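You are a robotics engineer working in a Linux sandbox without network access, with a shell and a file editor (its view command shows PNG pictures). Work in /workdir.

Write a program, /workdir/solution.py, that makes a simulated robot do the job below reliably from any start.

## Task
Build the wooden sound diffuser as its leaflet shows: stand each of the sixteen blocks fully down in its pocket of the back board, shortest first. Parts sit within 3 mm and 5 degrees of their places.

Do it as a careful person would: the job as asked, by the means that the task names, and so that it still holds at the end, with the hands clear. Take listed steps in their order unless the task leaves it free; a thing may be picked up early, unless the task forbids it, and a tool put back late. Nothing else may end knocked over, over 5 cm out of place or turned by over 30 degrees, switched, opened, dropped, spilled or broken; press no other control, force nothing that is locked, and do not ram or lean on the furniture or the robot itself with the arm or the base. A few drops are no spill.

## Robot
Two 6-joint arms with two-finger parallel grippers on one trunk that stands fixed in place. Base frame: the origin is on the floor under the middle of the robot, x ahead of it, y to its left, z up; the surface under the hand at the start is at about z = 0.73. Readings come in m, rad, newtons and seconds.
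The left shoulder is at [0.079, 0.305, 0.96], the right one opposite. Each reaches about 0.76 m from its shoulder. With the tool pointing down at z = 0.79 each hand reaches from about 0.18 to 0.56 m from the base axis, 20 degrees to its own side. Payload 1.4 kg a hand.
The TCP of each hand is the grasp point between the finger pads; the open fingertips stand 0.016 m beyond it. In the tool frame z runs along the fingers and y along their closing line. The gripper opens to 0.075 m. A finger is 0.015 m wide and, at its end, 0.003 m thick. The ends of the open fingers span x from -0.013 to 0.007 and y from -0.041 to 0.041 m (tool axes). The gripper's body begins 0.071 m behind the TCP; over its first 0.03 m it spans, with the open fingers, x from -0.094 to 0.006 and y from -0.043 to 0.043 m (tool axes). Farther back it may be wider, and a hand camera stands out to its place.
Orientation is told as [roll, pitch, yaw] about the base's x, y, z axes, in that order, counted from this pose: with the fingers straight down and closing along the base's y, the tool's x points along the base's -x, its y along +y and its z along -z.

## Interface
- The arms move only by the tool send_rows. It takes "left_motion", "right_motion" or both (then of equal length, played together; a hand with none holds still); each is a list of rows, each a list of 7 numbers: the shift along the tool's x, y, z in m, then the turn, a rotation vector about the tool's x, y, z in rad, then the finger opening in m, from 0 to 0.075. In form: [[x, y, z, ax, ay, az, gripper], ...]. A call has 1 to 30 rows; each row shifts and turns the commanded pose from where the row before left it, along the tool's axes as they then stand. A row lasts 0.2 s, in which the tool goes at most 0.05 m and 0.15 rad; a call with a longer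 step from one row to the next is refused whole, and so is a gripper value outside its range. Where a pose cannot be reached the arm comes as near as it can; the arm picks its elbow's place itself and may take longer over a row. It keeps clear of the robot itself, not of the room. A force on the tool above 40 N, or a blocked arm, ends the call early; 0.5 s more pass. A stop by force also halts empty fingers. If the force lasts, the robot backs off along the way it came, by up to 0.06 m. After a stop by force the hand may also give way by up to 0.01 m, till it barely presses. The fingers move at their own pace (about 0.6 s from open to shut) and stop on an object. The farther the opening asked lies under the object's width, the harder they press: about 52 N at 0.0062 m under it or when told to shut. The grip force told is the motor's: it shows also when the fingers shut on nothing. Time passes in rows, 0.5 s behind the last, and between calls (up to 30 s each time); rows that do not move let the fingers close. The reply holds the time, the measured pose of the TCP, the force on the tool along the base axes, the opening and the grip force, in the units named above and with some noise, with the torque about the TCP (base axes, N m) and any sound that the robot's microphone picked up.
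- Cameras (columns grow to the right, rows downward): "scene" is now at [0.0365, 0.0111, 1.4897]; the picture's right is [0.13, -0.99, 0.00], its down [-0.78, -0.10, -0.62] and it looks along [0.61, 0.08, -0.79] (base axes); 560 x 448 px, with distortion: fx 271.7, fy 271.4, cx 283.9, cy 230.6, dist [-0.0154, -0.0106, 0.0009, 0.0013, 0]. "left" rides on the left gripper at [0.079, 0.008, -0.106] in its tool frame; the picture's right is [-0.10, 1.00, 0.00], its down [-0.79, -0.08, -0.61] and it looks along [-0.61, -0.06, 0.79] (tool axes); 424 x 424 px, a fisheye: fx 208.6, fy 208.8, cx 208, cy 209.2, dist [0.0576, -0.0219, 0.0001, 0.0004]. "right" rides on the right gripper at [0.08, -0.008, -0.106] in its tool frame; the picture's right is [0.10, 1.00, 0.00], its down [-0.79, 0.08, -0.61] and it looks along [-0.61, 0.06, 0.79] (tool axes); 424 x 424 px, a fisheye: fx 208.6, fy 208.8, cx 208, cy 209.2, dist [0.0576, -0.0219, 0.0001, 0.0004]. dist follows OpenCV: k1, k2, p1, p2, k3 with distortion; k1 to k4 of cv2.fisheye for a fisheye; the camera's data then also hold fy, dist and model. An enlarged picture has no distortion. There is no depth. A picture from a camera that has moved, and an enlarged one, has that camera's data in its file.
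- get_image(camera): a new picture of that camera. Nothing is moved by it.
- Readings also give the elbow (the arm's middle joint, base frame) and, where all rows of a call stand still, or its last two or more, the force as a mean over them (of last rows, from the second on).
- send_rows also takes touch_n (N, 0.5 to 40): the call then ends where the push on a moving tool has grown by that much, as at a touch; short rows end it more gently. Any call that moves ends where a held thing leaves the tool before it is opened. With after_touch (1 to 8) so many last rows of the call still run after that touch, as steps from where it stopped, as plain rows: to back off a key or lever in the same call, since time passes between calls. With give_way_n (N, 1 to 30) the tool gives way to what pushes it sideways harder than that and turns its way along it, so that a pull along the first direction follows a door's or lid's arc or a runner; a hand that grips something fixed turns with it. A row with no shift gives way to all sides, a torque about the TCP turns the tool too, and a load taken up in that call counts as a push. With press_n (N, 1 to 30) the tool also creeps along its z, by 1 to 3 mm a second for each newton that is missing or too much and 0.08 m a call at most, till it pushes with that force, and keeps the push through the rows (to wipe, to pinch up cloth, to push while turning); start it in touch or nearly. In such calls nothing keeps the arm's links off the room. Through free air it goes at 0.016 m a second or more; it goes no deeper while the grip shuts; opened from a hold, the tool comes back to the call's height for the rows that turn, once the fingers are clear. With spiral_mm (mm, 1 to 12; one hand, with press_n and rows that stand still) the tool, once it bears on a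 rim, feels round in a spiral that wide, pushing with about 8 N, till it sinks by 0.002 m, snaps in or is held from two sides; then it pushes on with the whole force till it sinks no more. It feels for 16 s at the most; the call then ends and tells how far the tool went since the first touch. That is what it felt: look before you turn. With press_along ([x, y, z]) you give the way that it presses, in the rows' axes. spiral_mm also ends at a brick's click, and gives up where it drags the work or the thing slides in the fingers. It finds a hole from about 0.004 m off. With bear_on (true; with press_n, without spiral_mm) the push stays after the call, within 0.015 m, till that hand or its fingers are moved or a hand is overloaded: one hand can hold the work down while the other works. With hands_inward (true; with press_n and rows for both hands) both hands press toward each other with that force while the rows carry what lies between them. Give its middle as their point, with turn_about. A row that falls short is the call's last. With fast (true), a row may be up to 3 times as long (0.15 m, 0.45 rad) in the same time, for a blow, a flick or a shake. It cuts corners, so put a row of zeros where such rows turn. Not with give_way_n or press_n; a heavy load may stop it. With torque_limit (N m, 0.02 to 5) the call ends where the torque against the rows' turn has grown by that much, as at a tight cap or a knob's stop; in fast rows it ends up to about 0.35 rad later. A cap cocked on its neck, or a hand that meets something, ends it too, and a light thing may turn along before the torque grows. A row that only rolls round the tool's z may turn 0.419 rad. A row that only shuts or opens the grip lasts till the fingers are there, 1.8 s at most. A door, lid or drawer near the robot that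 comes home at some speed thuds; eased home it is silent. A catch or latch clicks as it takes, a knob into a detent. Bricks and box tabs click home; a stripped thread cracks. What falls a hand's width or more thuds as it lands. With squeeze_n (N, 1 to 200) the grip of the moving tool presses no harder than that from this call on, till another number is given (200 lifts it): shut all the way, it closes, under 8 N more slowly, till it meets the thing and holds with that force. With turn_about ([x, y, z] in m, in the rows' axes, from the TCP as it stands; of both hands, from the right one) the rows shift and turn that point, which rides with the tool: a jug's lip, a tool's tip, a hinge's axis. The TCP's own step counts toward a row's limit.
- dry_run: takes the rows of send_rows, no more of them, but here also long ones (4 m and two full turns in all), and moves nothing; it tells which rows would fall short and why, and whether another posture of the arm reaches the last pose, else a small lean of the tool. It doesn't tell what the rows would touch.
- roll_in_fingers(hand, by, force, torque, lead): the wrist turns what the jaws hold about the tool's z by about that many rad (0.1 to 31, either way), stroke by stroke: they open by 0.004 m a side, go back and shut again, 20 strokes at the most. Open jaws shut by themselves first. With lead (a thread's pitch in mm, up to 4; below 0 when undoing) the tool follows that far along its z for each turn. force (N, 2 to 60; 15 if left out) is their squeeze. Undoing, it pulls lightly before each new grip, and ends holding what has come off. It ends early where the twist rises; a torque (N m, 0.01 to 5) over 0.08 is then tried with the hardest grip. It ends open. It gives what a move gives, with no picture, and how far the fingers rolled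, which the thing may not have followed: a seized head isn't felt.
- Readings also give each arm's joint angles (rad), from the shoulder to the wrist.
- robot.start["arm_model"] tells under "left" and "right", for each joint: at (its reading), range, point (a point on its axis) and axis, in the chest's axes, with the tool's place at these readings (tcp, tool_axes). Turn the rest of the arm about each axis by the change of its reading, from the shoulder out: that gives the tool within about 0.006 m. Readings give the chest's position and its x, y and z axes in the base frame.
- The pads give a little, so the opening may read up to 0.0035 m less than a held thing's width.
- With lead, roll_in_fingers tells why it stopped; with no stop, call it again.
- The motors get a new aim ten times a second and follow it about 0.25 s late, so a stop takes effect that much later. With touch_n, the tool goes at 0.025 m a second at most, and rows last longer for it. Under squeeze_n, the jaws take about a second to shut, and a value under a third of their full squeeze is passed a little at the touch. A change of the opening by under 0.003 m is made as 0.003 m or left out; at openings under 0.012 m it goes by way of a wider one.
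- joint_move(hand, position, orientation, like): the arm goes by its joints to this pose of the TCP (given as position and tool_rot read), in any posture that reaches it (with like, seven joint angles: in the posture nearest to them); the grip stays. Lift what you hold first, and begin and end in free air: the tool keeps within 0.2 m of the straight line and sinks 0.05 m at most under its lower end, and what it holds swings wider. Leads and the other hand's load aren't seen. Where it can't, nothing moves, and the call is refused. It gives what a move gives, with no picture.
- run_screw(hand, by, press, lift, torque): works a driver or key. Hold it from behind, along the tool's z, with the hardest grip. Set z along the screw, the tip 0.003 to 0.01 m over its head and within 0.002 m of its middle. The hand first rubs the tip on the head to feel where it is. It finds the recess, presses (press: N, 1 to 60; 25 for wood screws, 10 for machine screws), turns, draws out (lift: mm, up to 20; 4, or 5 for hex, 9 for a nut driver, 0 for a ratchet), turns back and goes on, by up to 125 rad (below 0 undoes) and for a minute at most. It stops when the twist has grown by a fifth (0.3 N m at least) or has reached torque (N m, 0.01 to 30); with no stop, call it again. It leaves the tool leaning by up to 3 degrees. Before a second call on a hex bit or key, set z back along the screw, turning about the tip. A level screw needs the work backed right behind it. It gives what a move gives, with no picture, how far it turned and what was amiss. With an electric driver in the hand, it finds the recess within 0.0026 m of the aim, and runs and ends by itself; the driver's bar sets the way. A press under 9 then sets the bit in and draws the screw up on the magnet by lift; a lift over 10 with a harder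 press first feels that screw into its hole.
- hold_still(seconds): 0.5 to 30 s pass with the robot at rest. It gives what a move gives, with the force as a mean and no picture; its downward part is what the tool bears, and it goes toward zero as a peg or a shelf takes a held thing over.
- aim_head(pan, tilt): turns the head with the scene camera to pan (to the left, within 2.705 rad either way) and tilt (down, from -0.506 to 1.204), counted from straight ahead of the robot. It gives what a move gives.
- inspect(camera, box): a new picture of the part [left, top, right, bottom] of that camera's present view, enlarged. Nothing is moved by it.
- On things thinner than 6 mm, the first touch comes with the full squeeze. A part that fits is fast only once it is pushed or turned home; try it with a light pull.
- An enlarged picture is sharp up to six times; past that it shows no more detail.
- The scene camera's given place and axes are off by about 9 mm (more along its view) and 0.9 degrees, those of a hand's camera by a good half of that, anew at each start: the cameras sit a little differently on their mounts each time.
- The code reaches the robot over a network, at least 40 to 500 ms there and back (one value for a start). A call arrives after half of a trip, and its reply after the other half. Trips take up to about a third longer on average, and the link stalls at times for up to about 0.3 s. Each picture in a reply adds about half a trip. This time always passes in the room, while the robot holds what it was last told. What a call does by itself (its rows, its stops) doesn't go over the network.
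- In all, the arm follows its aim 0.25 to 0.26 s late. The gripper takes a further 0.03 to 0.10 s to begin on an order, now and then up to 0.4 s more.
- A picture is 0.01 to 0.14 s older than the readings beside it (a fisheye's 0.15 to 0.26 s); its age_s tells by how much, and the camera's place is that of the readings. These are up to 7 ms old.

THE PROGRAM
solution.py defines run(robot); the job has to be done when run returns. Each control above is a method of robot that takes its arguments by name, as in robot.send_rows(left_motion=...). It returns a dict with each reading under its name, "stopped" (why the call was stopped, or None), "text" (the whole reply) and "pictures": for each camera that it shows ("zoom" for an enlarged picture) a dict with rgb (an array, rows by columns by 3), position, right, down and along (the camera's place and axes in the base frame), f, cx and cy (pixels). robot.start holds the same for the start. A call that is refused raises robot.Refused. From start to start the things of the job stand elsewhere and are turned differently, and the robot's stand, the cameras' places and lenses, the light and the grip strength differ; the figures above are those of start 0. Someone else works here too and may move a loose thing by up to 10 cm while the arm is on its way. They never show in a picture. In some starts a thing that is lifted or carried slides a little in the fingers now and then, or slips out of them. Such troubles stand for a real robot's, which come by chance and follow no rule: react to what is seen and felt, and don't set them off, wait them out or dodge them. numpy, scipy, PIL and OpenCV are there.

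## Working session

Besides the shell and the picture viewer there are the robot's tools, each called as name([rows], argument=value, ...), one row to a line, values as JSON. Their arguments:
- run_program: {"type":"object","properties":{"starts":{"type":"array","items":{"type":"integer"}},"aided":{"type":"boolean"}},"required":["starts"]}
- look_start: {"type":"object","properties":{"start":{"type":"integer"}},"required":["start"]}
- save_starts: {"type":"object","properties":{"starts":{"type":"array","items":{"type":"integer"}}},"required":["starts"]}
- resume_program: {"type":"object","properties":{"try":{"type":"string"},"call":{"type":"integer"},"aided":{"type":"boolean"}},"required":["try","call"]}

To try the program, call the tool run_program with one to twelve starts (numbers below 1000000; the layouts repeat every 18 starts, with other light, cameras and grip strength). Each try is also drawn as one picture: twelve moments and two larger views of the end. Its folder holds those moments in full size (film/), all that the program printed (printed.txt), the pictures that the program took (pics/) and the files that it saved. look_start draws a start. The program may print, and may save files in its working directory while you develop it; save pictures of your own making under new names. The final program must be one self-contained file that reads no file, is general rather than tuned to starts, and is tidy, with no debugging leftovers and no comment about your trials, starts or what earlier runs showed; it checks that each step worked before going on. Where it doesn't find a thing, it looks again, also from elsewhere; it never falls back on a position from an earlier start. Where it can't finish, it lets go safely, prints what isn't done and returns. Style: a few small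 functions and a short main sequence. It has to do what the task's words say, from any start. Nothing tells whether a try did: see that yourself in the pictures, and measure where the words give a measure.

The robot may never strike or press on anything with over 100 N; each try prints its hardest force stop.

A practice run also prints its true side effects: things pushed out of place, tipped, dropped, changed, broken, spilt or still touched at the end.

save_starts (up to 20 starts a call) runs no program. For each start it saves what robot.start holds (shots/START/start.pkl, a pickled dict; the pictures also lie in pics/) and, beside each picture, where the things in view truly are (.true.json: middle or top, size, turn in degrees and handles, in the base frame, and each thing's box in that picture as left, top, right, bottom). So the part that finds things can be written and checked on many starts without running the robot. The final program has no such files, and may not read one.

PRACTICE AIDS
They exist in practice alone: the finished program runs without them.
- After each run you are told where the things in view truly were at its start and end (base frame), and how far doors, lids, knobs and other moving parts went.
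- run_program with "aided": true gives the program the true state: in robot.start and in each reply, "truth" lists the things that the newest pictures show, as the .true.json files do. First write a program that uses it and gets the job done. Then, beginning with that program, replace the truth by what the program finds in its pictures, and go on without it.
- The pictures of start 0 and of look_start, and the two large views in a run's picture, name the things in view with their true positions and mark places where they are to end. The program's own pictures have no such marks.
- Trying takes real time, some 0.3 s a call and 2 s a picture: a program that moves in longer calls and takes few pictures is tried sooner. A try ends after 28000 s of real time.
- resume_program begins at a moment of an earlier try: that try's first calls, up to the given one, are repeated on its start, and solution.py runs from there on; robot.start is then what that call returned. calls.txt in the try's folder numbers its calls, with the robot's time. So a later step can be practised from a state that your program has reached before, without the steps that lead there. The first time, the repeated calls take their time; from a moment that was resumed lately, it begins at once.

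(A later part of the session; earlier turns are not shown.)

```bash
cd /workdir && cat src/c_things.py
```

```text
# ---------------------------------------------------------------- board and leaflet in pictures

WOOD = np.array((140, 115, 76))
SHEET = frame(turn=(0, -np.pi / 3, 0))
SHEET_HALF = np.array((0.15, 0.212, 0.002))
MAP_MIDDLE, MAP_PITCH = np.array((0.066, -0.126, 0)), 0.0206
INKS = np.array([(0, 0.1, 0.55), (0.5, 0.25, 0.1), (-0.6, -0.15, 0), (0.1, -0.2, -0.65)])


def tints(rgb):
    """How red, how yellow and how light each colour is."""
    r, g, b = np.moveaxis(np.log(rgb + 8), -1, 0)
    return r - g, g - b, (r + g + b) / 3


def balance(view, board):
    """The gains that give the board's border its usual colour."""
    border = apply(board, pieces(square(0, 0.096), 12).mean(1))
    return WOOD / np.median(view.colours(border[view.shows(border)]), axis=0)


def find_board(view, near, spread, yaws):
    """The board's pose in the picture, or None."""
    xs, ys = (np.arange(-spread, spread, 0.009) + middle for middle in near)
    slack = (0.01, 0.01, 0.02, 0.03, 0.03, 0.1)
    pose, score = view.locate(RIM_EDGES, placings(xs, ys, RIM, yaws), slack, 0.01, RIM_SIGNS)
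    return pose if score > 0.7 else None


def label_in_front(view, board):
    """The board's pose with the edge that bears the red label toward -x."""
    red = tints(view.colours(apply(board @ QUARTERS, grid([-0.113], np.linspace(-0.05, 0.05, 21), [-0.012]))))[0]
    return board @ QUARTERS[((red > 0.45).mean(1) + (0.3, 0, 0, 0)).argmax()]


def find_leaflet(view, board):
    """The leaflet that leans behind the board, as a thin box, or None."""
    rim = square((1, 0, 0), 1) * SHEET_HALF
    cells = [square(MAP_MIDDLE + centre * MAP_PITCH / PITCH, MAP_PITCH / 2) for centre in POCKETS]
    edges = apply(SHEET, np.concatenate([pieces(rim, 16), *cells]))
    poses = placings(board[0, 3] + np.arange(0.12, 0.36, 0.008), board[1, 3] + np.arange(-0.2, 0.2, 0.008),
                     TABLE, np.arange(-0.3, 0.3, 0.04))
    pose, score = view.locate(edges, poses, (0.01, 0.01, 0.005, 1e-5, 0.01, 0.15), 0.008)
    return Box(pose @ SHEET @ frame((SHEET_HALF[0], 0, 0)), SHEET_HALF) if score > 0.5 else None


def read_map(view, leaflet, boxes):
    """The kind of block for each pocket, as the leaflet's view from above shows it, or None."""
    spots = POCKETS[:, None] * MAP_PITCH / PITCH + grid(*[np.linspace(-0.006, 0.006, 4)] * 2, [0])
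    spots = apply(leaflet.pose, spots + MAP_MIDDLE - (SHEET_HALF[0], 0, 0))
    shown = view.shows(spots, grown(boxes, 0.002))
    seen = shown.any(1)
    if seen.sum() < 15:
        return None
    cells = (np.array(tints(view.colours(spots))) * shown).sum(2).T / np.maximum(shown.sum(1), 1)[:, None]
    cost = norm((cells - cells[seen].mean(0))[:, None] - INKS, axis=2) * seen[:, None]
    kinds = linear_sum_assignment(cost.repeat(4, axis=1))[1] // 4
    return list(kinds) if (cost[range(16), kinds] <= cost.min(1)).all() else None


# ---------------------------------------------------------------- blocks in pictures

Block = namedtuple("Block", "pose half kind")
Sighting = namedtuple("Sighting", "block score shown")
BLOCK_PIECES, BLOCK_SIDES = pieces(CUBE_EDGES, 4), np.repeat(CUBE_EDGES.mean(1), 4, axis=0)
BLOCK_SKIN = np.concatenate([np.roll(grid((-1, 1), (-0.6, 0, 0.6), (-0.6, 0, 0.6)), i, 1) for i in range(3)])
BLOCK_SHELL = np.array([point for point in grid(*[np.linspace(-1, 1, 7)] * 3) if abs(point).max() == 1])
UPRIGHT = yawed(np.radians(np.arange(0, 90, 10)))
LYING = yawed(np.radians(np.arange(0, 180, 10))) @ frame(turn=(np.pi / 2, 0, 0))
TUMBLED = np.concatenate([yawed(yaw) @ frame(turn=(tilt, 0, 0)) @ yawed(np.arange(7) * np.pi / 14)
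                          for tilt in np.linspace(0, np.pi / 2, 8)
                          for yaw in np.linspace(0, 2 * np.pi, int(28 * np.sin(tilt)) + 1, endpoint=False)])


def make_block(kind, pose):
    return Block(pose, np.array((WIDTH, WIDTH, HEIGHTS[kind])) / 2, kind)


def on_table(block):
    """The block laid flat on the table, on the face that is lowest now."""
    up = block.pose[:3, :3] @ np.eye(3)[abs(block.pose[2, :3]).argmax()]
    pose = frame(turn=Rotation.align_vectors([(0, 0, np.sign(up[2]))], [up])[0].as_rotvec()) @ block.pose
    pose[:3, 3] = *block.pose[:2, 3], TABLE + abs(pose[2, :3]) @ block.half
    return block._replace(pose=pose)


def apart(block, other):
    """How far the corners of a block are from those of another."""
    return norm(apply(other.pose - block.pose, CORNERS * block.half), axis=1).max()


def is_flat(block, within=0.001):
    return apart(block, on_table(block)) < within


def coloured(rgb, kind):
    red, yellow, light = tints(rgb)
    return [(abs(red - 0.14) < 0.2) & (abs(yellow - 0.34) < 0.3) & (light > 3.4),
            (red > 0.3) & (yellow > 0.25) & (yellow + 0.7 * light > 3.3),
            red < -0.1,
            (red > 0.55 * yellow) & (yellow < 0.65) & (light < 4.7)][kind]


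def outline(view, block, boxes):
    """The pieces of a block's chamfered edges that should be in view."""
    beyond = (BLOCK_SIDES * apply(inv(block.pose), view.pose[:3, 3]) - block.half) * abs(BLOCK_SIDES)
    faces = beyond > 0
    insets = np.where(faces.sum(1, keepdims=True) == 2, 0.5, faces == (beyond.sum(1, keepdims=True) > -CHAMFER))
    edges = (BLOCK_PIECES * block.half - CHAMFER * (insets * BLOCK_SIDES)[:, None])[faces.any(1)]
    return edges[view.shows(apply(block.pose, edges), boxes).all(1)]


def refit(view, block, boxes, slack=None):
    """The block as the picture shows it, how well it agrees and how much of it is in view. A flat one stays flat."""
    flat, up = is_flat(block), abs(block.pose[2, :3]) > 0.9
    if slack is None:
        slack = np.r_[0.005 * ~up, 0.15 * up] + 1e-5 if flat else np.repeat((0.005, 0.1), 3)
    for span in (0.005, 0.002):
        pose, agree = view.fit(outline(view, block, boxes), block.pose, slack, span)
        block = block._replace(pose=pose)
    top = apply(pose, BLOCK_SKIN[np.trunc(BLOCK_SKIN) @ pose[2, :3] > 0.57] * block.half)
    shown = view.shows(top, boxes)
    colour = coloured(view.colours(top[shown]), block.kind).sum() / max(shown.sum(), 1)
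    return Sighting(on_table(block) if flat else block, agree.sum() / (len(agree) + 3) * min(colour / 0.75, 1),
                    min(len(agree) / 32, shown.mean()))


def refit_widely(view, block, boxes):
    """The same for a block that may be a finger's width from where it was thought to be."""
    steps = np.linspace(-0.012, 0.012, 9)
    stances = yawed(np.linspace(-0.2, 0.2, 5)) @ frame(-block.pose[:3, 3]) @ block.pose
    poses = ranked(view, block.kind, block.pose[:3, 3] + grid(steps, steps, [0]), stances, [], 0.002)
    return max((refit(view, block._replace(pose=pose), boxes) for pose in poses[:6]), key=lambda fit: fit.score)


def ranked(view, kind, spots, stances, boxes, blur):
    """All poses of a block at these spots, the likeliest first."""
    poses, half = (frame(spots)[:, None] @ stances).reshape(-1, 4, 4), make_block(kind, None).half
    if not len(poses):
        return poses
    eyes = ((view.pose[:3, 3] - poses[:, None, :3, 3]) @ poses[:, :3, :3])
    facing = (CUBE_EDGES.mean(1) * eyes > half).any(-1).repeat(2, axis=1)
    return poses[np.argsort(-view.scan(pieces(CUBE_EDGES, 2) * half, poses, blur, facing, boxes))]


def convincing(sighting, boxes, overlap):
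    body = apply(sighting.block.pose, BLOCK_SHELL * (sighting.block.half - overlap))
    return sighting.score > 0.67 and sighting.shown > 0.55 and not any(inside(body, box).any() for box in boxes)


def search_flat(view, kind, stances, boxes, count):
    """Up to so many blocks of a kind that rest flat on the table."""
    rise = abs(stances[0, 2, :3]) @ make_block(kind, None).half
    spots = grid(np.arange(*AREA[0], 0.003), np.arange(*AREA[1], 0.003), [TABLE + rise])
    probes = spots[:, None] + grid((-0.01, 0.01), (-0.01, 0.01), [rise])
    right = coloured(view.colours(probes), kind)
    spots, probes, right = (array[right.any(1)] for array in (spots, probes, right))
    shown = view.shows(probes, boxes)
    keep = (right & shown).any(1) & (right | ~shown).all(1)
    for box in grown(boxes, 0.012):
        keep &= ~inside(spots - (0, 0, rise - 0.014), box)
    poses, found = ranked(view, kind, spots[keep], stances, boxes, 0.0015), []
    for _ in range(count + 10):
        if len(poses):
            others = boxes + [sighting.block for sighting in found]
            sighting = refit(view, make_block(kind, poses[0]), others)
            good = convincing(sighting, others, 0.002)
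            found += [sighting] * bool(good)
            poses = poses[norm(poses[:, :2, 3] - poses[0, :2, 3], axis=1) > (0.03 if good else 0.008)]
    return sorted(found, key=lambda sighting: -sighting.score)[:count]


def settle(view, block, boxes, relief):
    """Slides a tumbled block along the line of sight till it rests on something, and fits it there."""
    ray = block.pose[:3, 3] - view.pose[:3, 3]
    poses = frame(np.outer(np.linspace(0.06, -0.06, 61), ray)) @ block.pose
    sunk = shortfall(apply(poses, BLOCK_SHELL * (block.half - 0.002)), relief)
    block = block._replace(pose=poses[np.maximum(sunk, -0.002).argmin()])
    free = refit(view, block, boxes, np.repeat((0.001, 0.1), 3))
    flat = refit(view, on_table(free.block), boxes)
    return flat if is_flat(free.block, 0.008) and flat.score > free.score - 0.1 else free


def search_tumbled(view, kind, spot, boxes, relief):
    """The best fit of a block in any pose near a spot."""
    steps = np.linspace(-0.018, 0.018, 9)
    spots = spot + grid(steps, steps, [0]) @ view.pose[:3, :3].T
    poses = ranked(view, kind, spots[coloured(view.colours(spots), kind)], TUMBLED, [], 0.002)
    fits = sorted((refit(view, make_block(kind, pose), boxes) for pose in poses[:30]), key=lambda fit: -fit.score)
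    return [settle(view, fit.block, boxes, relief) for fit in fits[:4]]


def suspects(view, kind, boxes, relief, before=None):
    """Spots at which a kind's colour shows and no known thing does; for a fixed camera, where the picture changed."""
    sign, scale = view.blank(np.float32(coloured(view.rgb, kind)), boxes), view.scale((0.42, 0, TABLE))
    if before is not None:
        change = view.tone - before.tone
        sign *= np.minimum(norm(change - cv2.GaussianBlur(change, (0, 0), 0.03 * scale), axis=2), 3) / 3
    spots = grid(np.arange(*AREA[0], 0.004), np.arange(*AREA[1], 0.004), [0.02])
    spots[:, 2] += cv2.blur(relief, (15, 15))[cell_of(spots)]
    strength = view.sample(cv2.GaussianBlur(sign, (0, 0), 0.014 * scale), view.pixels(spots))
    strength *= view.shows(spots, [ROBOT_PLATE])
    for _ in range(8):
        if strength.max() > 0.12:
            spot = spots[strength.argmax()]
            strength[norm(view.pixels(spots) - view.pixels(spot), axis=1) < 0.03 * view.scale(spot)] = 0
            yield spot
```

```bash
cd /workdir && cat src/d_world.py src/e_arm.py
```

```text
# ---------------------------------------------------------------- what is known of the table

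MARGINS = np.array((0.002, 0.004, 0.006, 0.008, 0.012, 0.016))
FITTINGS = [Box(frame((x, y, TABLE - RIM)), np.array((0.022, 0.022, 0.01)))
            for x, y in grid((-0.113, 0.095), (-0.095, 0.095))]
FITTINGS.append(Box(frame((-0.112, 0, TABLE - RIM)), np.array((0.01, BOARD_HALF, 0.016))))
SEATED_SLACK = (0.001, 0.001, 0.002, 0.01, 0.01, 0.02)


def hull(spots):
    """A map of the cells that lie between these spots."""
    return cv2.fillConvexPoly(np.zeros(MAP_SHAPE, np.uint8), cv2.convexHull(np.c_[cell_of(np.array(spots))[::-1]]), 1)


def clutter_heights(view, world):
    """A height map of the strange things around the kit, from how far their shapes reach up in the picture."""
    red, yellow, light = (tint - usual for tint, usual in zip(tints(view.rgb), tints(WOOD)))
    odd = ((yellow < -0.17 - 0.25 * np.maximum(light, 0)) | (red - 0.55 * yellow > 0.25)).astype(np.uint8)
    scale = view.scale(world.board[:3, 3])
    odd = cv2.morphologyEx(odd, cv2.MORPH_CLOSE, disc(0.004 * scale))
    odd = view.blank(cv2.morphologyEx(odd, cv2.MORPH_TOPHAT, disc(0.035 * scale)), grown(world.boxes(), 0.004))
    odd = cv2.dilate(cv2.erode(odd, disc(0.004 * scale)), disc(0.007 * scale))
    cells = grid(*(MAP_CORNER[i] + CELL * np.arange(MAP_SHAPE[i]) for i in range(2)), [TABLE])
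    heights, gaps = np.zeros(len(cells), np.float32), np.zeros(len(cells))
    for rise in np.arange(0, 0.14, 0.005):
        filled = view.sample(odd, view.pixels(cells + (0, 0, rise))) > 0
        gaps += 0.005 * ~filled
        heights[filled & (gaps < 0.036)] = rise
    kit = hull([block.pose[:2, 3] for block in world.loose] + [world.board[:2, 3], (0.1, -0.3), (0.1, 0.3)])
    return TABLE + heights.reshape(MAP_SHAPE) * (cv2.dilate(kit, disc(0.035 / CELL)) == 0)


class World:
    """The board, the leaflet and the blocks, in a frame in which the board lies level."""

    def __init__(self, board, leaflet):
        self.board, self.leaflet = board, leaflet
        self.slab = Box(board @ frame((0, 0, -0.0145)), np.array((BOARD_HALF, BOARD_HALF, 0.014)))
        self.loose, self.seated, self.pattern = [], {}, None
        self.field, self.swept = None, None  # the table's part that is safe to use; what the hands last looked for
        self.ground = stamp(np.full(MAP_SHAPE, TABLE, np.float32),
                            [self.slab, leaflet] + [Box(board @ box.pose, box.half) for box in FITTINGS])
        self.ground[cell_of(apply(board, POCKETS[:, None] + grid(*[np.linspace(-0.02, 0.02, 31)] * 2, [0])))] \
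            = RIM - POCKET_DEPTH

    def blocks(self, but=None):
        return [block for block in [*self.seated.values(), *self.loose] if block is not but]

    def boxes(self, but=None):
        return [self.slab, self.leaflet, ROBOT_PLATE] + self.blocks(but)

    def point(self, offset):
        return self.board[:3, 3] + offset

    def forget(self, block):
        self.loose = [other for other in self.loose if other is not block]

    def lacking(self):
        """How many blocks of each kind are not accounted for."""
        return {kind: count for kind in (3, 2, 1, 0) if (count := 4 - sum(b.kind == kind for b in self.blocks())) > 0}

    def vacant(self, kind):
        return [pocket for pocket in range(16) if self.pattern[pocket] == kind and pocket not in self.seated]

    def seat(self, pocket):
        """The block that belongs in a pocket, as it stands there."""
        kind = self.pattern[pocket]
        return make_block(kind, self.board @ frame(POCKETS[pocket] + (0, 0, HEIGHTS[kind] / 2 - POCKET_DEPTH)))

    def relief(self, but=None):
        return stamp(self.ground.copy(), self.blocks(but))

    def terrain(self, but=None):
        """Height maps of all that stands on the table, widened by each of the margins."""
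        relief = self.relief(but)
        return np.array([cv2.dilate(relief, disc(margin / CELL + 0.5)) for margin in MARGINS])

    def landmarks(self, view, hiding):
        """The known edges that should be in view, and their signs."""
        rims = apply(self.board, RIM_EDGES)
        shown = view.shows(rims, self.boxes()[1:] + hiding).all(1)
        edges = np.concatenate([rims[shown]] + [apply(block.pose, outline(view, block, self.boxes(block) + hiding))
                                                for block in self.blocks()])
        return edges, np.r_[RIM_SIGNS[shown], np.zeros(len(edges) - shown.sum())]

    def follow(self, view, hiding):
        """Fits the loose blocks that are in view anew and forgets those that are gone."""
        for block in list(self.loose):
            boxes = self.boxes(block) + hiding
            if len(outline(view, block, boxes)) < 18:
                continue
            again, least = refit(view, block, boxes), 0.5
            if again.score < least:
                again, least = refit_widely(view, block, boxes), 0.67
            if not is_flat(block):
                again = settle(view, again.block, boxes, self.relief(block))
            if again.shown > 0.55:
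                if again.score < least: dbg("LOST", NAMES[block.kind], block.pose[:3, 3], "%.2f %.2f" % again[1:])  #DBG
                self.forget(block)
                self.loose += [again.block] * bool(again.score > least)

    def review(self, view, hiding):
        """Checks which blocks stand fully down in their pockets."""
        for pocket in range(16):
            seat = self.seated.get(pocket) or self.seat(pocket)
            if pocket in self.seated or seat.kind in self.lacking():
                seen = refit(view, seat, self.boxes(seat) + hiding, SEATED_SLACK)
                score = seen.score * (apart(seen.block, seat) < 0.005)
                _LAST.setdefault("review", []).append("%d%s:%.2f/%.2f/%.1f" % (pocket, "" if pocket in self.seated else "?", seen.score, seen.shown, apart(seen.block, seat) * 1e3))  #DBG
                if seen.shown > 0.4 and score < 0.3:
                    if pocket in self.seated: dbg("UNSEATED", pocket)  #DBG
                    self.seated.pop(pocket, None)
                elif seen.shown > 0.4 and score > 0.67:
                    if pocket not in self.seated: dbg("RESEATED", pocket)  #DBG
                    self.seated[pocket] = seat
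        dbg("review", *_LAST.pop("review", []))  #DBG

    def search(self, view, hiding, stances=UPRIGHT):
        """Looks for missing blocks that rest flat on the table."""
        for kind, count in self.lacking().items():
            self.loose += [found.block for found in search_flat(view, kind, stances, self.boxes() + hiding, count)]

    def search_fallen(self, camera, view, hiding, before=None):
        """Looks for missing blocks in any pose, with a close-up of each suspect spot."""
        for kind in [kind for kind, count in self.lacking().items() for _ in range(count)]:
            relief, boxes, fits = self.relief(), self.boxes() + hiding, []
            for spot in suspects(view, kind, boxes[1:], relief, before):
                close = camera.close_up(spot)
                fits += [fit for fit in search_tumbled(close, kind, spot, boxes, relief)
                         if convincing(fit, self.blocks(), 0.004)]
                dbg("suspect", NAMES[kind], spot, [round(fit.score, 2) for fit in fits])  #DBG
                if any(fit.score > 0.8 for fit in fits):
                    break
            if fits:
                self.loose.append(max(fits, key=lambda fit: fit.score).block)
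                dbg("FOUND", NAMES[kind], self.loose[-1].pose[:3, 3], self.loose[-1].pose[2, :3])  #DBG
                show(close, self)  #DBG


# ---------------------------------------------------------------- the arms

LINKS = np.array([(0, 0, 0), (0.02, 0, 0), (0, 0, 0.264), (0.245, 0, 0.06), (0, 0, -0.074), (0, 0, 0)])
AXES = np.eye(3)[[2, 1, 1, 1, 0, 2]]
TOOL = frame((-0.044, 0, -0.1663)) @ DOWN
LIMITS = np.array([(-1.7, -1.53, -0.95, -3.1, -1.53, -2.05), (1.7, 2.05, 1.48, -0.035, 1.53, 2.05)])
FRICTION = np.array((0.008, 0.017, 0.014, 0.010, 0.009, 0.010))
WRIST_LEAD = np.array((0, 0, 0, 0.55, 0.55, 0.55))
APPROACH, SHOULDER = np.array((0, 0, 0, -1, 1, 1)), np.eye(6)[1]
FINGER = np.array([(0.016, -0.009, 0.003), (0.002, -0.018, 0.005), (-0.016, -0.033, 0.010),
                   (-0.030, -0.053, 0.018), (-0.045, -0.080, 0.032), (-0.070, -0.097, 0.036)])  # z, back, thickness
FINGER_LINES = np.array([[(6, 0, 15.5), (-4.5, 0, 15.5)], [(-4.5, 0, 15.5), (-16, 0, 3.5)],
                         [(-16, 0, 3.5), (-23, 0, -6)], [(7, 6.3, -7), (7, 2.6, 13.5)],
                         [(7, 11, -21), (7, 6.3, -7)]]) / 1000
PALM = Box(frame((-0.044, 0, -0.085)), np.array((0.052, 0.045, 0.025)))


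def pointing(point, yaw, lean):
    """A tool pose that points down, leaning forward by so many degrees."""
    return frame(point, (0, 0, np.radians(yaw))) @ frame(turn=(0, -np.radians(lean), 0)) @ DOWN


def hand_points(gap):
    """Points all over the fingers, the palm and the camera, in the tool's frame."""
    z = np.r_[np.arange(0.016, -0.03, -0.005), np.arange(-0.034, -0.071, -0.009)]
    back, thick = (np.interp(-z, -FINGER[:, 0], FINGER[:, i]) for i in (1, 2))
    fingers = [np.c_[0.0075 + share * (back - 0.0075), side * (gap / 2 + face * thick), z]
               for side, face, share in grid((-1, 1), (0, 1), np.linspace(0, 1, 5))]
    palm = apply(PALM.pose, grid(np.linspace(-1, 1, 6), np.linspace(-1, 1, 5), (-1, 1)) * PALM.half)
    camera = grid(np.linspace(0.072, 0.106, 3), np.linspace(-0.024, 0.024, 4), (-0.109, -0.141))
    stalk = grid((0.02, 0.037, 0.055), (-0.015, 0.015), [-0.12])
    return np.concatenate([*fingers, palm, camera, stalk])


def hand_boxes(pose, gap):
    """Boxes that hold the fingers and the palm: what hides the table from the hand's camera."""
    boxes = [Box(frame(((back + 0.008) / 2, side * (gap + thick) / 2, (front + z) / 2)),
                 np.array((0.008 - back, thick + 0.001, front - z)) / 2)
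             for (front, _, _), (z, back, thick) in zip(FINGER, FINGER[1:]) for side in (-1, 1)]
    return [Box(pose @ box.pose, box.half) for box in boxes + [PALM]]


class Arm(Camera):
    """One arm. Its joints' offsets are learnt from pictures and their friction from readings."""

    def __init__(self, robot, name):
        super().__init__(robot, name)
        self.side = 1 if name == "left" else -1
        self.root = np.array((0.06, 0.3 * self.side, 0.96))
        self.home = pointing((0.27, 0.45, 1.0), 20, 0) if name == "left" else pointing((0.25, -0.52, 1.0), -30, 0)
        self.errors, self.doubt = np.zeros(9), np.diag(np.r_[[0.025] * 6, [0.015] * 3] ** 2)
        self.bias, self.friction = np.zeros(6), FRICTION
        self.read(robot.start)
        self.aims, self.opening, self.held = self.angles, 0.075, None
        self.mount = inv(self.pose) @ View(self.lens).pose
        self.failures = []  # tool poses at which something went wrong

    def forward(self, angles):
        pose = frame(self.root)
        for i in range(6):
            pose = pose @ frame(LINKS[i], np.multiply.outer(angles[..., i], AXES[i]))
        return pose @ TOOL

    def inverse(self, poses):
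        wrist = poses @ inv(TOOL)
        x, y, z = np.moveaxis(wrist[..., :3, 3] - self.root, -1, 0)
        swing = np.arctan2(y, x)
        turn = yawed(-swing) @ wrist
        pitch = np.arctan2(turn[..., 0, 2], turn[..., 2, 2])
        out, up = np.hypot(x, y) - 0.02 + 0.074 * np.sin(pitch), z + 0.074 * np.cos(pitch)
        upper, fore = norm(LINKS[2]), norm(LINKS[3])
        bend = np.arccos(np.clip((out ** 2 + up ** 2 - upper ** 2 - fore ** 2) / (2 * upper * fore), -1, 1))
        shoulder = np.arctan2(out, up) - np.arctan2(fore * np.sin(bend), upper + fore * np.cos(bend))
        elbow = bend - np.arctan2(LINKS[3, 0], LINKS[3, 2])
        return np.stack([swing, shoulder, elbow, pitch - shoulder - elbow,
                         -np.arcsin(turn[..., 1, 2].clip(-1, 1)), np.arctan2(turn[..., 1, 0], turn[..., 1, 1])], -1)

    def pose_at(self, angles):
        """Where the tool truly is at these readings."""
        return frame(self.errors[6:]) @ self.forward(angles + self.errors[:6])

    def angles_for(self, poses):
        return self.inverse(frame(-self.errors[6:]) @ poses) - self.errors[:6]

    @property
    def pose(self):
        return self.pose_at(self.angles)

    @property
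    def eye(self):
        return self.pose @ self.mount

    def rates(self, point):
        """How a point that rides with the tool shifts and turns as each joint turns."""
        moves = self.pose_at(self.angles + 1e-5 * np.eye(6)) @ inv(self.pose)
        return np.array([np.r_[apply(move, point) - point, twist(move)[3:]] for move in moves]).T / 1e-5

    def learn(self, pose):
        """Takes in where a picture has shown the tool to be."""
        self.doubt += np.diag(np.r_[[0.004] * 6, [0.0005] * 3] ** 2)
        for _ in range(2):
            rates = np.c_[self.rates(self.pose[:3, 3]), np.eye(6, 3)]
            miss = np.r_[(pose - self.pose)[:3, 3], twist(pose @ inv(self.pose))[3:]]
            noise = np.diag(np.repeat((1e-4, 5e-4), 3) ** 2)
            gain = self.doubt @ rates.T @ inv(rates @ self.doubt @ rates.T + noise)
            self.errors += gain @ miss
        self.doubt -= gain @ rates @ self.doubt

    def read(self, reply):
        turn = Rotation.from_euler("xyz", reply[self.name + "_tool_rot"]).as_rotvec()
        self.angles = self.inverse(frame(reply[self.name + "_position"], turn) @ DOWN)
        self.gap = reply[self.name + "_finger_gap"]
        _T[0], self.reply = reply["time"], reply  #DBG

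    def rows(self, aims):
        """Rows that take the commanded pose through these joint angles."""
        rows, start = [], self.forward(self.aims)
        for goal in self.forward(np.array(aims)):
            step = twist(inv(start) @ goal)
            for left in range(int(max(norm(step[:3]) / 0.049, norm(step[3:]) / 0.148)) + 1, 0, -1):
                step = twist(inv(start) @ goal) / left
                start = start @ frame(step[:3], step[3:])
                rows.append([*map(float, step), float(self.opening)])
        return rows

    def send(self, aims):
        rows, self.aims = self.rows(aims), aims[-1]
        dropped = spill(self, rows)  #DBG
        for first in range(0, len(rows), 30):
            reply = self.robot.send_rows(**{self.name + "_motion": rows[first:first + 30]})
            self.read(reply)
            if "short" in reply["text"]: dbg("SHORT", reply["text"][-200:])  #DBG
            if reply["stopped"]:
                self.reset()
                raise Mishap(reply["stopped"])
        if dropped: raise Mishap("test drop")  #DBG

    def reset(self):
        """Makes the commanded pose known again after a call that ended early."""
        self.aims, pose = self.angles, self.forward(self.angles)
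        turn = Rotation.from_matrix((pose @ DOWN)[:3, :3]).as_euler("xyz")
        self.read(self.robot.joint_move(hand=self.name, position=pose[:3, 3].tolist(), orientation=turn.tolist()))

    def drive(self, path, rest):
        """Goes through joint angles, a row for each, leading each joint by what its friction holds it back."""
        moves = np.diff([self.angles, *path], axis=0)
        senses = np.sign(moves) * (abs(moves) > 1e-4)
        aims = path + self.bias + self.friction * senses + WRIST_LEAD * np.r_[moves[1:], np.zeros((1, 6))]
        self.send([*aims] + [aims[-1]] * rest)
        if VERBOSE: dbg("drive", self.name, len(aims), "err mm", (self.pose - self.pose_at(path[-1]))[:3, 3] * 1e3, "mrad", (self.angles - path[-1]) * 1e3, "sense", senses[-1], "lag", (aims[-1] - self.angles) * 1e3)  #DBG
        return senses[-1], path[-1] - self.angles

    def follow(self, corners, speed, rest=2):
        """Goes through these joint angles at an even speed."""
        corners = np.array([self.angles, *corners])
        poses = self.forward(corners)
        steps = np.array([twist(step) for step in inv(poses[:-1]) @ poses[1:]])
        way = np.r_[0, np.cumsum(np.maximum(norm(steps[:, :3], axis=1), 0.3 * norm(steps[:, 3:], axis=1)) + 1e-9)]
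        marks = np.r_[min(way[-1] / 9, 0.001), np.linspace(0, way[-1], int(way[-1] / (0.2 * speed)) + 2)[1:]]
        senses, miss = self.drive(np.array([np.interp(marks, way, joint) for joint in corners.T]).T, rest)
        if rest and abs(miss).max() < 0.025:
            lesson = 0.2 * miss.clip(-0.006, 0.006) * abs(senses)
            self.bias += lesson
            self.friction = np.clip(self.friction + senses * lesson, FRICTION / 2, FRICTION * 1.7)

    def holds(self):
        return abs(self.gap - WIDTH) < 0.003

    def reach(self, poses):
        return np.clip(self.angles_for(poses), LIMITS[0] + 0.02, LIMITS[1] - 0.02)

    def slide(self, pose, speed, rest=2):
        """Goes to a pose along a straight line."""
        start, shares = self.pose, np.linspace(0, 1, 7)[1:, None]
        step = twist(inv(start) @ pose) * shares
        self.follow(self.reach(start @ frame(step[:, :3], step[:, 3:])), speed, rest)

    def trim(self, miss, within):
        """Clears a miss in x, y and yaw by the wrist alone. Joints stick, so each try backs off and comes again."""
        aims = self.angles + self.bias
        aims += (self.aims - aims) * (0.5, 1, 0.5, 0, 0, 0) + self.friction * APPROACH
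        stroke = APPROACH * (2 * FRICTION + 0.013)
        for attempt in range(8):
            error, point = miss()
            if VERBOSE: dbg("trim miss", error * 1e3)  #DBG
            if norm(error * (1, 1, 0.03)) < within * (1 + attempt / 5):
                break
            turns = np.linalg.solve(self.rates(point)[[0, 1, 5], 3:], error).clip(-0.06, 0.06)
            aims[3:] += turns * (1 if attempt < 2 else 0.7)
            self.send([aims + share * stroke for share in (-1, -1, -1, 0.45, -0.3, -0.3, -0.3)])
        dbg("trim", attempt, miss()[0] * 1e3)  #DBG

    def grip(self, opening):
        self.opening = opening
        self.drive([self.angles], 4)

    def boxes(self, held=True):
        """The hand and what it holds."""
        load = [Box(self.pose @ self.held.pose, self.held.half + 0.002)] if self.held and held else []
        return hand_boxes(self.pose, self.gap) + load
```

```bash
cd /workdir && cat src/f_plan.py src/g_look.py src/h_act.py
```

```text
# ---------------------------------------------------------------- planning

Move = namedtuple("Move", "cost arm block grasp goal pocket")
TURNS = frame(turn=Rotation.create_group("O").as_rotvec())
SAME_STANCE = TURNS[abs(TURNS[:, 2, 2]) > 0.9]
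LEANS = np.radians([-50, -45, -40, -35, -25, -15, -5, 3, 10, 15, 20, 25, 30, 35, 40, 45, 50, 55])
HANDS = [hand_points(WIDTH + 2 * margin) for margin in MARGINS]
COMFORT = 5.5


def grasps(block):
    """Tool poses at which the fingers hold a block from above, in its own frame, and a cost for each."""
    poses, costs = [], []
    for turn in TURNS[(block.pose @ TURNS)[:, 2, 2] > 0.55]:
        half = abs(turn[:3, :3].T) @ block.half
        shifts = np.unique(np.array((-1, 0, 1)) * max(half[0] - 0.02, 0))
        for lean, depth, shift in grid(LEANS, (0.014, 0.024) if abs(2 * half[1] - WIDTH) < 0.001 else (), shifts):
            pad = half[2] - depth + 0.008 * (np.cos(lean) + abs(np.sin(lean)))
            poses.append(turn @ frame((shift, 0, pad), (0, -lean, 0)) @ DOWN @ frame((0, 0, -0.008)))
            costs.append(3 * (lean - 0.2) ** 2 + 0.004 / depth + 10 * abs(shift))
    clear = ~inside(apply(np.array(poses), HANDS[-1]), Box(np.eye(4), block.half + 0.008)).any(1)
    return np.array(poses)[clear], np.array(costs)[clear]


def spare(angles):
    """How far the joints are from their limits."""
    return np.minimum(angles - LIMITS[0], LIMITS[1] - angles).min(-1)


def body_shortfall(arm, angles):
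    """How far the hand would have to rise to be clear of the robot's own plate and shoulder."""
    points = apply(arm.forward(angles), HANDS[2])
    edge, _, top = ROBOT_PLATE.pose[:3, 3] + ROBOT_PLATE.half
    shoulder = norm(points[..., :2] - arm.root[:2], axis=-1) < 0.045
    return (np.where(shoulder, 1.0, top * (points[..., 0] < edge + 0.004)) - points[..., 2]).max(-1)


def room(poses, terrain):
    """The widest margin that the hand keeps from everything, with its fingers opened by as much."""
    margins, free = np.zeros(len(poses)), np.arange(len(poses))
    for margin, hand, heights in zip(MARGINS, HANDS, terrain):
        free = free[shortfall(apply(poses[free], hand), heights) < -0.002 - margin / 8]
        margins[free] = margin
    return margins


def effort(arm, poses, terrain, rise=0.07):
    """A cost for coming down to each pose from so high; endless where the arm can't."""
    costs = np.full(len(poses), np.inf)
    able = np.nonzero(poses[:, 2, 2] < -0.5)[0]
    if len(able):
        angles = arm.angles_for(poses[able])
        slack = np.minimum(spare(angles), spare(arm.angles_for(raised(poses[able], rise))))
        able, angles, slack = (array[slack > 0.04] for array in (able, angles, slack))
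    if len(able):
        margins = room(poses[able], terrain) * (body_shortfall(arm, angles) < 0)
        costs[able] = np.where(margins > 0, (0.008 / (margins + 1e-9)) ** 2 + 0.03 / slack, np.inf)
    for failure in arm.failures:
        costs += 1.5 * (norm((poses - failure)[:, :3] * (1, 1, 1, 15), axis=(1, 2)) < 0.4)
    return costs


def easiest(arm, block, holds, taking, goal, terrain):
    """The best of these holds for bringing a block to a goal, any way round."""
    ends = goal @ SAME_STANCE
    poses = (ends[:, None] @ holds).reshape(-1, 4, 4)
    costs = effort(arm, poses, terrain, max(0.07, 0.02 + HEIGHTS[block.kind])).reshape(len(ends), -1) + taking
    end, hold = np.unravel_index(costs.argmin(), costs.shape)
    return Move(costs.min(), arm, block, holds[hold], ends[end], None)


def moves(arms, world, block, goals):
    """For each goal the easiest way to bring the block there with one grip."""
    best = [Move(np.inf, None, block, None, goal, None) for goal in goals]
    terrain, (holds, base) = world.terrain(block), grasps(block)
    for arm in arms:
        taking = base + effort(arm, block.pose @ holds, terrain)
        able = np.isfinite(taking)
        for i, goal in enumerate(goals if able.any() else ()):
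            if taking.min() < best[i].cost:
                move = easiest(arm, block, holds[able], taking[able], goal, terrain)
                best[i] = move if move.cost < best[i].cost else best[i]
    return best


def placements(arms, world, blocks):
    """A move into a pocket for each of these blocks of one kind, with the pockets shared out for the best."""
    others = stamp(world.ground.copy(), [b for b in world.loose if all(b is not block for block in blocks)])
    pockets = [pocket for pocket in world.vacant(blocks[0].kind)
               if shortfall(apply(world.board, POCKETS[pocket] + BLOCK_SHELL * (0.021, 0.021, 0)), others) < 0.002]
    table = [moves(arms, world, block, [world.seat(pocket).pose for pocket in pockets]) for block in blocks]
    costs = np.array([[min(move.cost, 99) for move in row] for row in table])
    return [table[i][j]._replace(pocket=pockets[j]) for i, j in zip(*linear_sum_assignment(costs))]


def free_places(world, block, stances):
    """Poses in which a block could be set down on the table, at the most open spots."""
    empty = np.uint8(world.relief(block) < TABLE + 0.003)
    clearance = CELL * cv2.distanceTransform(empty, cv2.DIST_L2, 5) * world.field
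    places = []
    while len(places) < 10 and clearance.max() > norm((stances[0, :2, :3] * block.half).sum(1)) + 0.006:
        row, column = np.unravel_index(clearance.argmax(), MAP_SHAPE)
        cv2.circle(clearance, (int(column), int(row)), int(0.05 / CELL), 0, -1)
        spot = frame((*MAP_CORNER + CELL * np.array((row, column)), 0))
        places.append([on_table(block._replace(pose=spot @ stance)).pose for stance in stances])
    return places


def relays(arms, world, block, stances):
    """For each free spot the easiest way to set the block down there."""
    options = moves(arms, world, block, [pose for place in free_places(world, block, stances) for pose in place])
    spots = [options[first:first + len(stances)] for first in range(0, len(options), len(stances))]
    return [move for move in (min(spot, key=cost_of) for spot in spots) if np.isfinite(move.cost)]


def cost_of(move):
    return move.cost


def imagined(world, move):
    """The world as it would be after a block was set down."""
    after = copy.copy(world)
    after.forget(move.block)
    after.loose.append(move.block._replace(pose=move.goal))
    return after


def set_aside(arms, world, block):
    """Ways to stand a block on a free spot, or else to lay it down where it can be stood up afterward."""
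    options = relays(arms, world, block, UPRIGHT[::3])
    if options:
        return options
    for move in relays(arms, world, block, LYING[::3]):
        after = imagined(world, move)
        upright = [on_table(block._replace(pose=frame(move.goal[:3, 3]) @ stance)).pose for stance in UPRIGHT[::3]]
        standing = min(map(cost_of, moves(arms, after, after.loose[-1], upright)))
        options.append(move._replace(cost=move.cost + min(standing, 20)))
    return options


def detours(arms, world, due):
    """Ways to set a due block or one of its neighbours down elsewhere, costed with the placement that follows."""
    for block in list(world.loose):
        distance = min(norm((block.pose - other.pose)[:2, 3]) for other in due)
        options = sorted(set_aside(arms, world, block), key=cost_of) if distance < 0.12 else []
        for move in options[:3] if distance else options:
            after = imagined(world, move)
            later = placements(arms, after, [other for other in after.loose if other.kind == due[0].kind])
            yield move._replace(cost=move.cost + min([40 + 200 * distance, *map(cost_of, later)]))


def next_move(arms, world, patience):
    """Fallen blocks go first, then the shortest ones, the hardest of the easy first. Gives None if nothing can go."""
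    kind = min(block.kind for block in world.loose)
    for block in sorted((block for block in world.loose if not is_flat(block)), key=lambda block: -block.pose[2, 3]):
        options = [move for move in placements(arms, world, [block]) if block.kind == kind and move.cost < COMFORT]
        options = options or set_aside(arms, world, block)
        if options:
            return min(options, key=cost_of)
    due = [block for block in world.loose if block.kind == kind]
    options = [move for move in placements(arms, world, due) if np.isfinite(move.cost)]
    easy = [move for move in options if move.cost < COMFORT]
    if easy:
        return max(easy, key=cost_of)
    if patience or not options:
        options += detours(arms, world, due)
    return min(options, key=cost_of, default=None)


# ---------------------------------------------------------------- getting about and looking

def travel(arm, world, goal, rise=0.0):
    """Lifts the hand, crosses above everything and stops over the goal, by so much at least."""
    heights, points = world.terrain()[-1], hand_points(arm.opening)
    if arm.held:
        points = np.r_[points, apply(arm.held.pose, np.r_[CORNERS, BLOCK_PIECES[:, 0]] * arm.held.half)]
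    lifts, shares = np.arange(0, 0.25, 0.015), np.linspace(0, 1, 25)[:, None]
    ups, downs = arm.reach(raised(arm.pose, lifts)), arm.reach(raised(goal, lifts + rise))
    for up, down in sorted(itertools.product(range(len(lifts)), repeat=2), key=lambda pair: norm(pair)):
        way = ups[up] + shares * (downs[down] - ups[up])
        if shortfall(apply(arm.forward(way[[0, -1]] + arm.errors[:6]), points) + arm.errors[6:], heights).max() < -0.015 \
                and shortfall(apply(arm.pose_at(way), points), heights).max() < -0.015 \
                and body_shortfall(arm, way[1:-1]).max() < -0.01:
            break
    else:
        raise Mishap("there is no free way for the hand")
    dbg("travel", arm.name, "lifts", lifts[up], lifts[down] + rise)  #DBG
    if up:
        arm.follow(ups[1:up + 1], 0.06, 0)
    arm.follow(way, 0.2)


def park(arms, world):
    for arm in arms:
        if norm((arm.pose - arm.home)[:3, 3]) > 0.08:
            travel(arm, world, arm.home)


def look(arm, world, target, size, spread=0.015, hiding=()):
    """A picture from the hand, set right by what is known to be in it. The arm learns from it where it is."""
    view, before = arm.picture(target, size), arm.pose
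    score = view.register(*world.landmarks(view, [*arm.boxes(), *hiding]), target, spread)
    dbg("look", arm.name, "score %.2f" % score, "fix", deg(twist(inv(before) @ view.pose @ inv(arm.mount))).round(1))  #DBG
    show(view, world, arm)  #DBG
    if score < 0.4:
        raise Mishap("the hand's camera does not show what was expected")
    arm.learn(view.pose @ inv(arm.mount))
    return view


def calibrate(arm, world):
    """Finds from a look at the board where the fingers are in the hand's camera and where the hand truly is."""
    middle = world.board[:3, 3]
    for yaw, lean, rise in ((40, 15, 0.17), (25, 20, 0.19), (55, 10, 0.18)):
        travel(arm, world, pointing(middle + (0.02, 0, rise), -yaw * arm.side, lean))
        view = arm.picture(apply(arm.pose, np.array((0, 0, 0.06))), 125)
        lines, shifts = pieces(FINGER_LINES + (0, arm.gap / 2, 0), 4), np.arange(-0.02, 0.021, 0.002)
        fingers, score = view.locate(np.r_[lines, lines * (1, -1, 1)], arm.pose @ frame(grid(shifts, shifts, shifts)),
                                     np.repeat((0.006, 0.001), 3), 0.003)
        board = find_board(view, middle[:2], 0.06, np.linspace(-0.1, 0.1, 5) + twist(world.board)[5])
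        dbg("calibrate", arm.name, score, deg(twist(inv(arm.pose) @ fingers)), board is not None and deg(twist(inv(world.board) @ board)))  #DBG
        if score > 0.7 and board is not None:
            arm.mount = inv(fingers) @ view.pose
            arm.learn(world.board @ inv(board) @ fingers)
            look(arm, world, middle, 125)
            return park([arm], world)
    raise Mishap(f"the {arm.name} hand's camera does not find the board")


def scene(robot, world, offset, size):
    view = zoom(robot, "scene", world.eye, world.board[:3, 3] + offset, size)
    view.pose = world.eye
    return view


def discover(robot, pan, tilt):
    """Finds the board, the leaflet and its pattern, the blocks and what else stands near, with the head's camera."""
    robot.aim_head(pan=pan, tilt=tilt)
    whole = View(robot.get_image(camera="scene")["pictures"]["scene"])
    view = zoom(robot, "scene", whole.pose, (0.43, -0.03, RIM), 130)
    board = find_board(view, (0.42, -0.02), 0.2, np.radians(np.arange(-44, 45, 4)))
    if board is not None:
        view = zoom(robot, "scene", view.pose, board[:3, 3], 55)
        board = find_board(view, board[:2, 3], 0.01, [twist(board)[5]])
    if board is None:
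        raise Mishap("the board is not to be seen")
    board, eye = label_in_front(view, board), view.pose[:3, 3]
    level = frame(eye + (board[:3, 3] - eye) * (RIM - eye[2]) / (board[2, 3] - eye[2])) @ yawed(twist(board)[5])
    dbg("board", deg(twist(board)), deg(twist(level)))  #DBG
    world = World(level, None, level @ inv(board) @ view.pose)
    view = scene(robot, world, (0.3, 0, 0.1), 90)
    world.leaflet = find_leaflet(view, level)
    if world.leaflet is None:
        raise Mishap("the leaflet is not to be seen")
    for offset, size in CLOSE_LOOKS:
        world.update(scene(robot, world, offset, size))
    world.pattern = read_map(view, world.leaflet, world.blocks())
    if world.pattern is None:
        raise Mishap("the leaflet cannot be read")
    view = scene(robot, world, *WIDE_LOOK)
    world.update(view)
    world.ground = clutter_heights(view, world)
    return world


WIDE_LOOK = ((0.03, -0.04, 0.02), 150)
CLOSE_LOOKS = (((0.03, 0.12, 0.015), 105), ((0.03, -0.17, 0.015), 105))


# ---------------------------------------------------------------- taking and placing

SLIPS = grid(np.arange(-12, 13), [0], np.arange(-9, 22), [0], np.arange(-240, 241, 30), [0]) / 1000


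def offset(pose, goal):
    """How far a pose is from a goal in x, y and yaw, and the point at which that holds."""
    return np.r_[(goal - pose)[:2, 3], twist(goal @ inv(pose))[5]], pose[:3, 3]


def follow_block(arm, world, block, size):
    """Looks at a loose block from above and gives it as it stands now."""
    view = look(arm, world, block.pose[:3, 3], size)
    world.update(view, arm.boxes())
    for other in world.loose:
        if other.kind == block.kind and norm((other.pose - block.pose)[:3, 3]) < 0.008:
            return other
    raise Mishap("the block is no longer where it was")


def measure_held(arm, world, doubt):
    """Finds in the hand's picture how the block sits between the fingers, and whether it has slid."""
    if abs(arm.gap - WIDTH) > 0.003:
        arm.held = None
        raise Mishap("the block is not between the fingers")
    view = arm.picture(apply(arm.pose, np.array((0, 0, 0.02))), 78)
    block = arm.held._replace(pose=arm.pose @ arm.held.pose)
    edges = apply(arm.held.pose, outline(view, block, world.boxes() + arm.boxes(False)))
    slack = np.array((doubt, 0.0001, doubt, 0.001, 3 * doubt, 0.002))
    kept = view.locate(edges, arm.pose[None], slack, 4 * doubt)
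    slid = view.locate(edges, arm.pose @ frame(SLIPS[:, :3], SLIPS[:, 3:]), slack + (0.001, 0, 0.001, 0, 0.01, 0), 0.001)
    pose = slid[0] if slid[1] > kept[1] + 0.3 else kept[0]
    dbg("held kept %.2f" % kept[1], deg(twist(inv(arm.pose) @ kept[0])).round(1), "slid %.2f" % slid[1], deg(twist(inv(arm.pose) @ slid[0]))[::2].round(1), "SLID" * int(pose is slid[0]))  #DBG
    show(view, world, arm, [apply(pose, edges)])  #DBG
    arm.held = arm.held._replace(pose=inv(arm.pose) @ pose @ arm.held.pose)


def pick(arm, world, block, grasp):
    """Takes a block by its top and lifts it a little."""
    travel(arm, world, block.pose @ grasp)
    block = follow_block(arm, world, block, 120)
    margin = room((block.pose @ grasp)[None], world.terrain(block))[0]
    if not margin:
        raise Mishap("there is no room for the fingers")
    arm.opening = WIDTH + 2 * margin + 0.002
    arm.slide(raised(block.pose @ grasp, 0.035), 0.05)
    block = follow_block(arm, world, block, 100)
    goal = block.pose @ grasp
    arm.trim(lambda: offset(arm.pose, goal), 0.0004 + margin / 8)
    arm.slide(goal, 0.03)
    dbg("margin", margin, "at grasp", deg(twist(inv(goal) @ arm.pose)).round(1))  #DBG
    if norm((arm.pose - goal)[:3, 3]) > 0.009:
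        raise Mishap("the fingers do not get down beside the block")
    arm.grip(0.0)
    if abs(arm.gap - WIDTH) > 0.003:
        raise Mishap("the fingers do not hold the block")
    world.loose = [other for other in world.loose if other is not block]
    miss = twist(inv(arm.pose) @ goal) * (1, 0, 1, 0, 1, 0)
    arm.held = block._replace(pose=frame(miss[:3], miss[3:]) @ inv(grasp))
    arm.slide(raised(arm.pose, 0.04), 0.04)
    measure_held(arm, world, 0.0007)


def let_go(arm, margin):
    """Opens the fingers by so much to each side and draws them off upward."""
    arm.held = None
    arm.grip(WIDTH + 2 * margin)
    arm.slide(raised(arm.pose, 0.04), 0.03)


def land(arm, world, foot, mouth):
    """Lines the block's foot up with a pocket's mouth, lowers it by the shoulder alone and pushes it down."""
    def swing(rise):
        point = (arm.pose @ foot)[:3, 3]
        return SHOULDER * (rise + mouth[2, 3] - point[2]) / arm.rates(point)[2, 1]

    arm.slide(arm.pose_at(arm.angles_for(mouth @ inv(foot)) + swing(0.006) - swing(0)), 0.03)
    look(arm, world, mouth[:3, 3], 100, 0.006)
    arm.trim(lambda: offset(arm.pose_at(arm.angles + swing(-0.0007)) @ foot, mouth), 0.0004)
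    hover = deg(twist(inv(mouth) @ arm.pose @ foot))  #DBG
    arm.send([arm.aims + share * swing(-0.005) for share in (0.3, 0.5, 0.7, 0.9, 1, 1)])
    landed = deg(twist(inv(mouth) @ arm.pose @ foot))  #DBG
    arm.drive(arm.reach(raised(arm.pose, np.linspace(-0.002, -0.018, 6))), 2)
    dbg("hover", hover.round(1), "landed", landed[:3].round(1), "pushed", deg(twist(inv(mouth) @ arm.pose @ foot)).round(1))  #DBG
    return (mouth - arm.pose @ foot)[2, 3]


def insert(arm, world, goal):
    """Brings the held block down into its pocket. Where it meets the rim, that tells its true depth in the hand."""
    to_foot = inv(goal) @ frame(goal[:3, 3] - (0, 0, HEIGHTS[arm.held.kind] / 2))
    mouth = raised(goal @ to_foot, POCKET_DEPTH)
    travel(arm, world, raised(goal @ inv(arm.held.pose), POCKET_DEPTH), 0.025)
    for attempt in range(8):
        look(arm, world, mouth[:3, 3], 110)
        measure_held(arm, world, 0.0002)
        if (arm.pose @ arm.held.pose @ to_foot)[2, 3] > RIM + 0.04:
            arm.slide(raised(goal @ inv(arm.held.pose), POCKET_DEPTH + max(0.02, (arm.pose @ arm.held.pose @ to_foot)[2, 3] - RIM - 0.01)), 0.02)
        sunk = land(arm, world, arm.held.pose @ to_foot, mouth)
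        dbg("ATTEMPT", attempt, "sunk %.1f" % (sunk * 1e3))  #DBG
        if sunk > 0.008:
            return
        ray = apply(arm.held.pose, to_foot[:3, 3]) - arm.mount[:3, 3]
        arm.held = arm.held._replace(pose=frame(ray * np.clip(sunk - 0.001, -0.004, 0.003) / (arm.pose[2, :3] @ ray)) @ arm.held.pose)
        arm.slide(raised(arm.pose, sunk + 0.025), 0.03)
    raise Mishap("the block does not go into its pocket")


def check_seat(arm, world, pocket, kind):
    """Looks whether the block that was let go stands fully down in its pocket."""
    seat = world.seat(pocket, kind)
    view = look(arm, world, seat.pose[:3, 3], 110, hiding=grown([seat], 0.003))
    block, score, _ = refit(view, seat, world.boxes()[1:] + arm.boxes() + [Box(raised(world.slab.pose, -0.0005), world.slab.half)], (0.001, 0.001, 0.002, 0.01, 0.01, 0.02))
    dbg("seat %.2f" % score, deg(twist(inv(seat.pose) @ block.pose)).round(1))  #DBG
    if score < 0.4 or norm((block.pose - seat.pose)[:3, 3]) > 0.005:
        raise Mishap("the block does not stand in its pocket")
    world.seated[pocket] = seat
```

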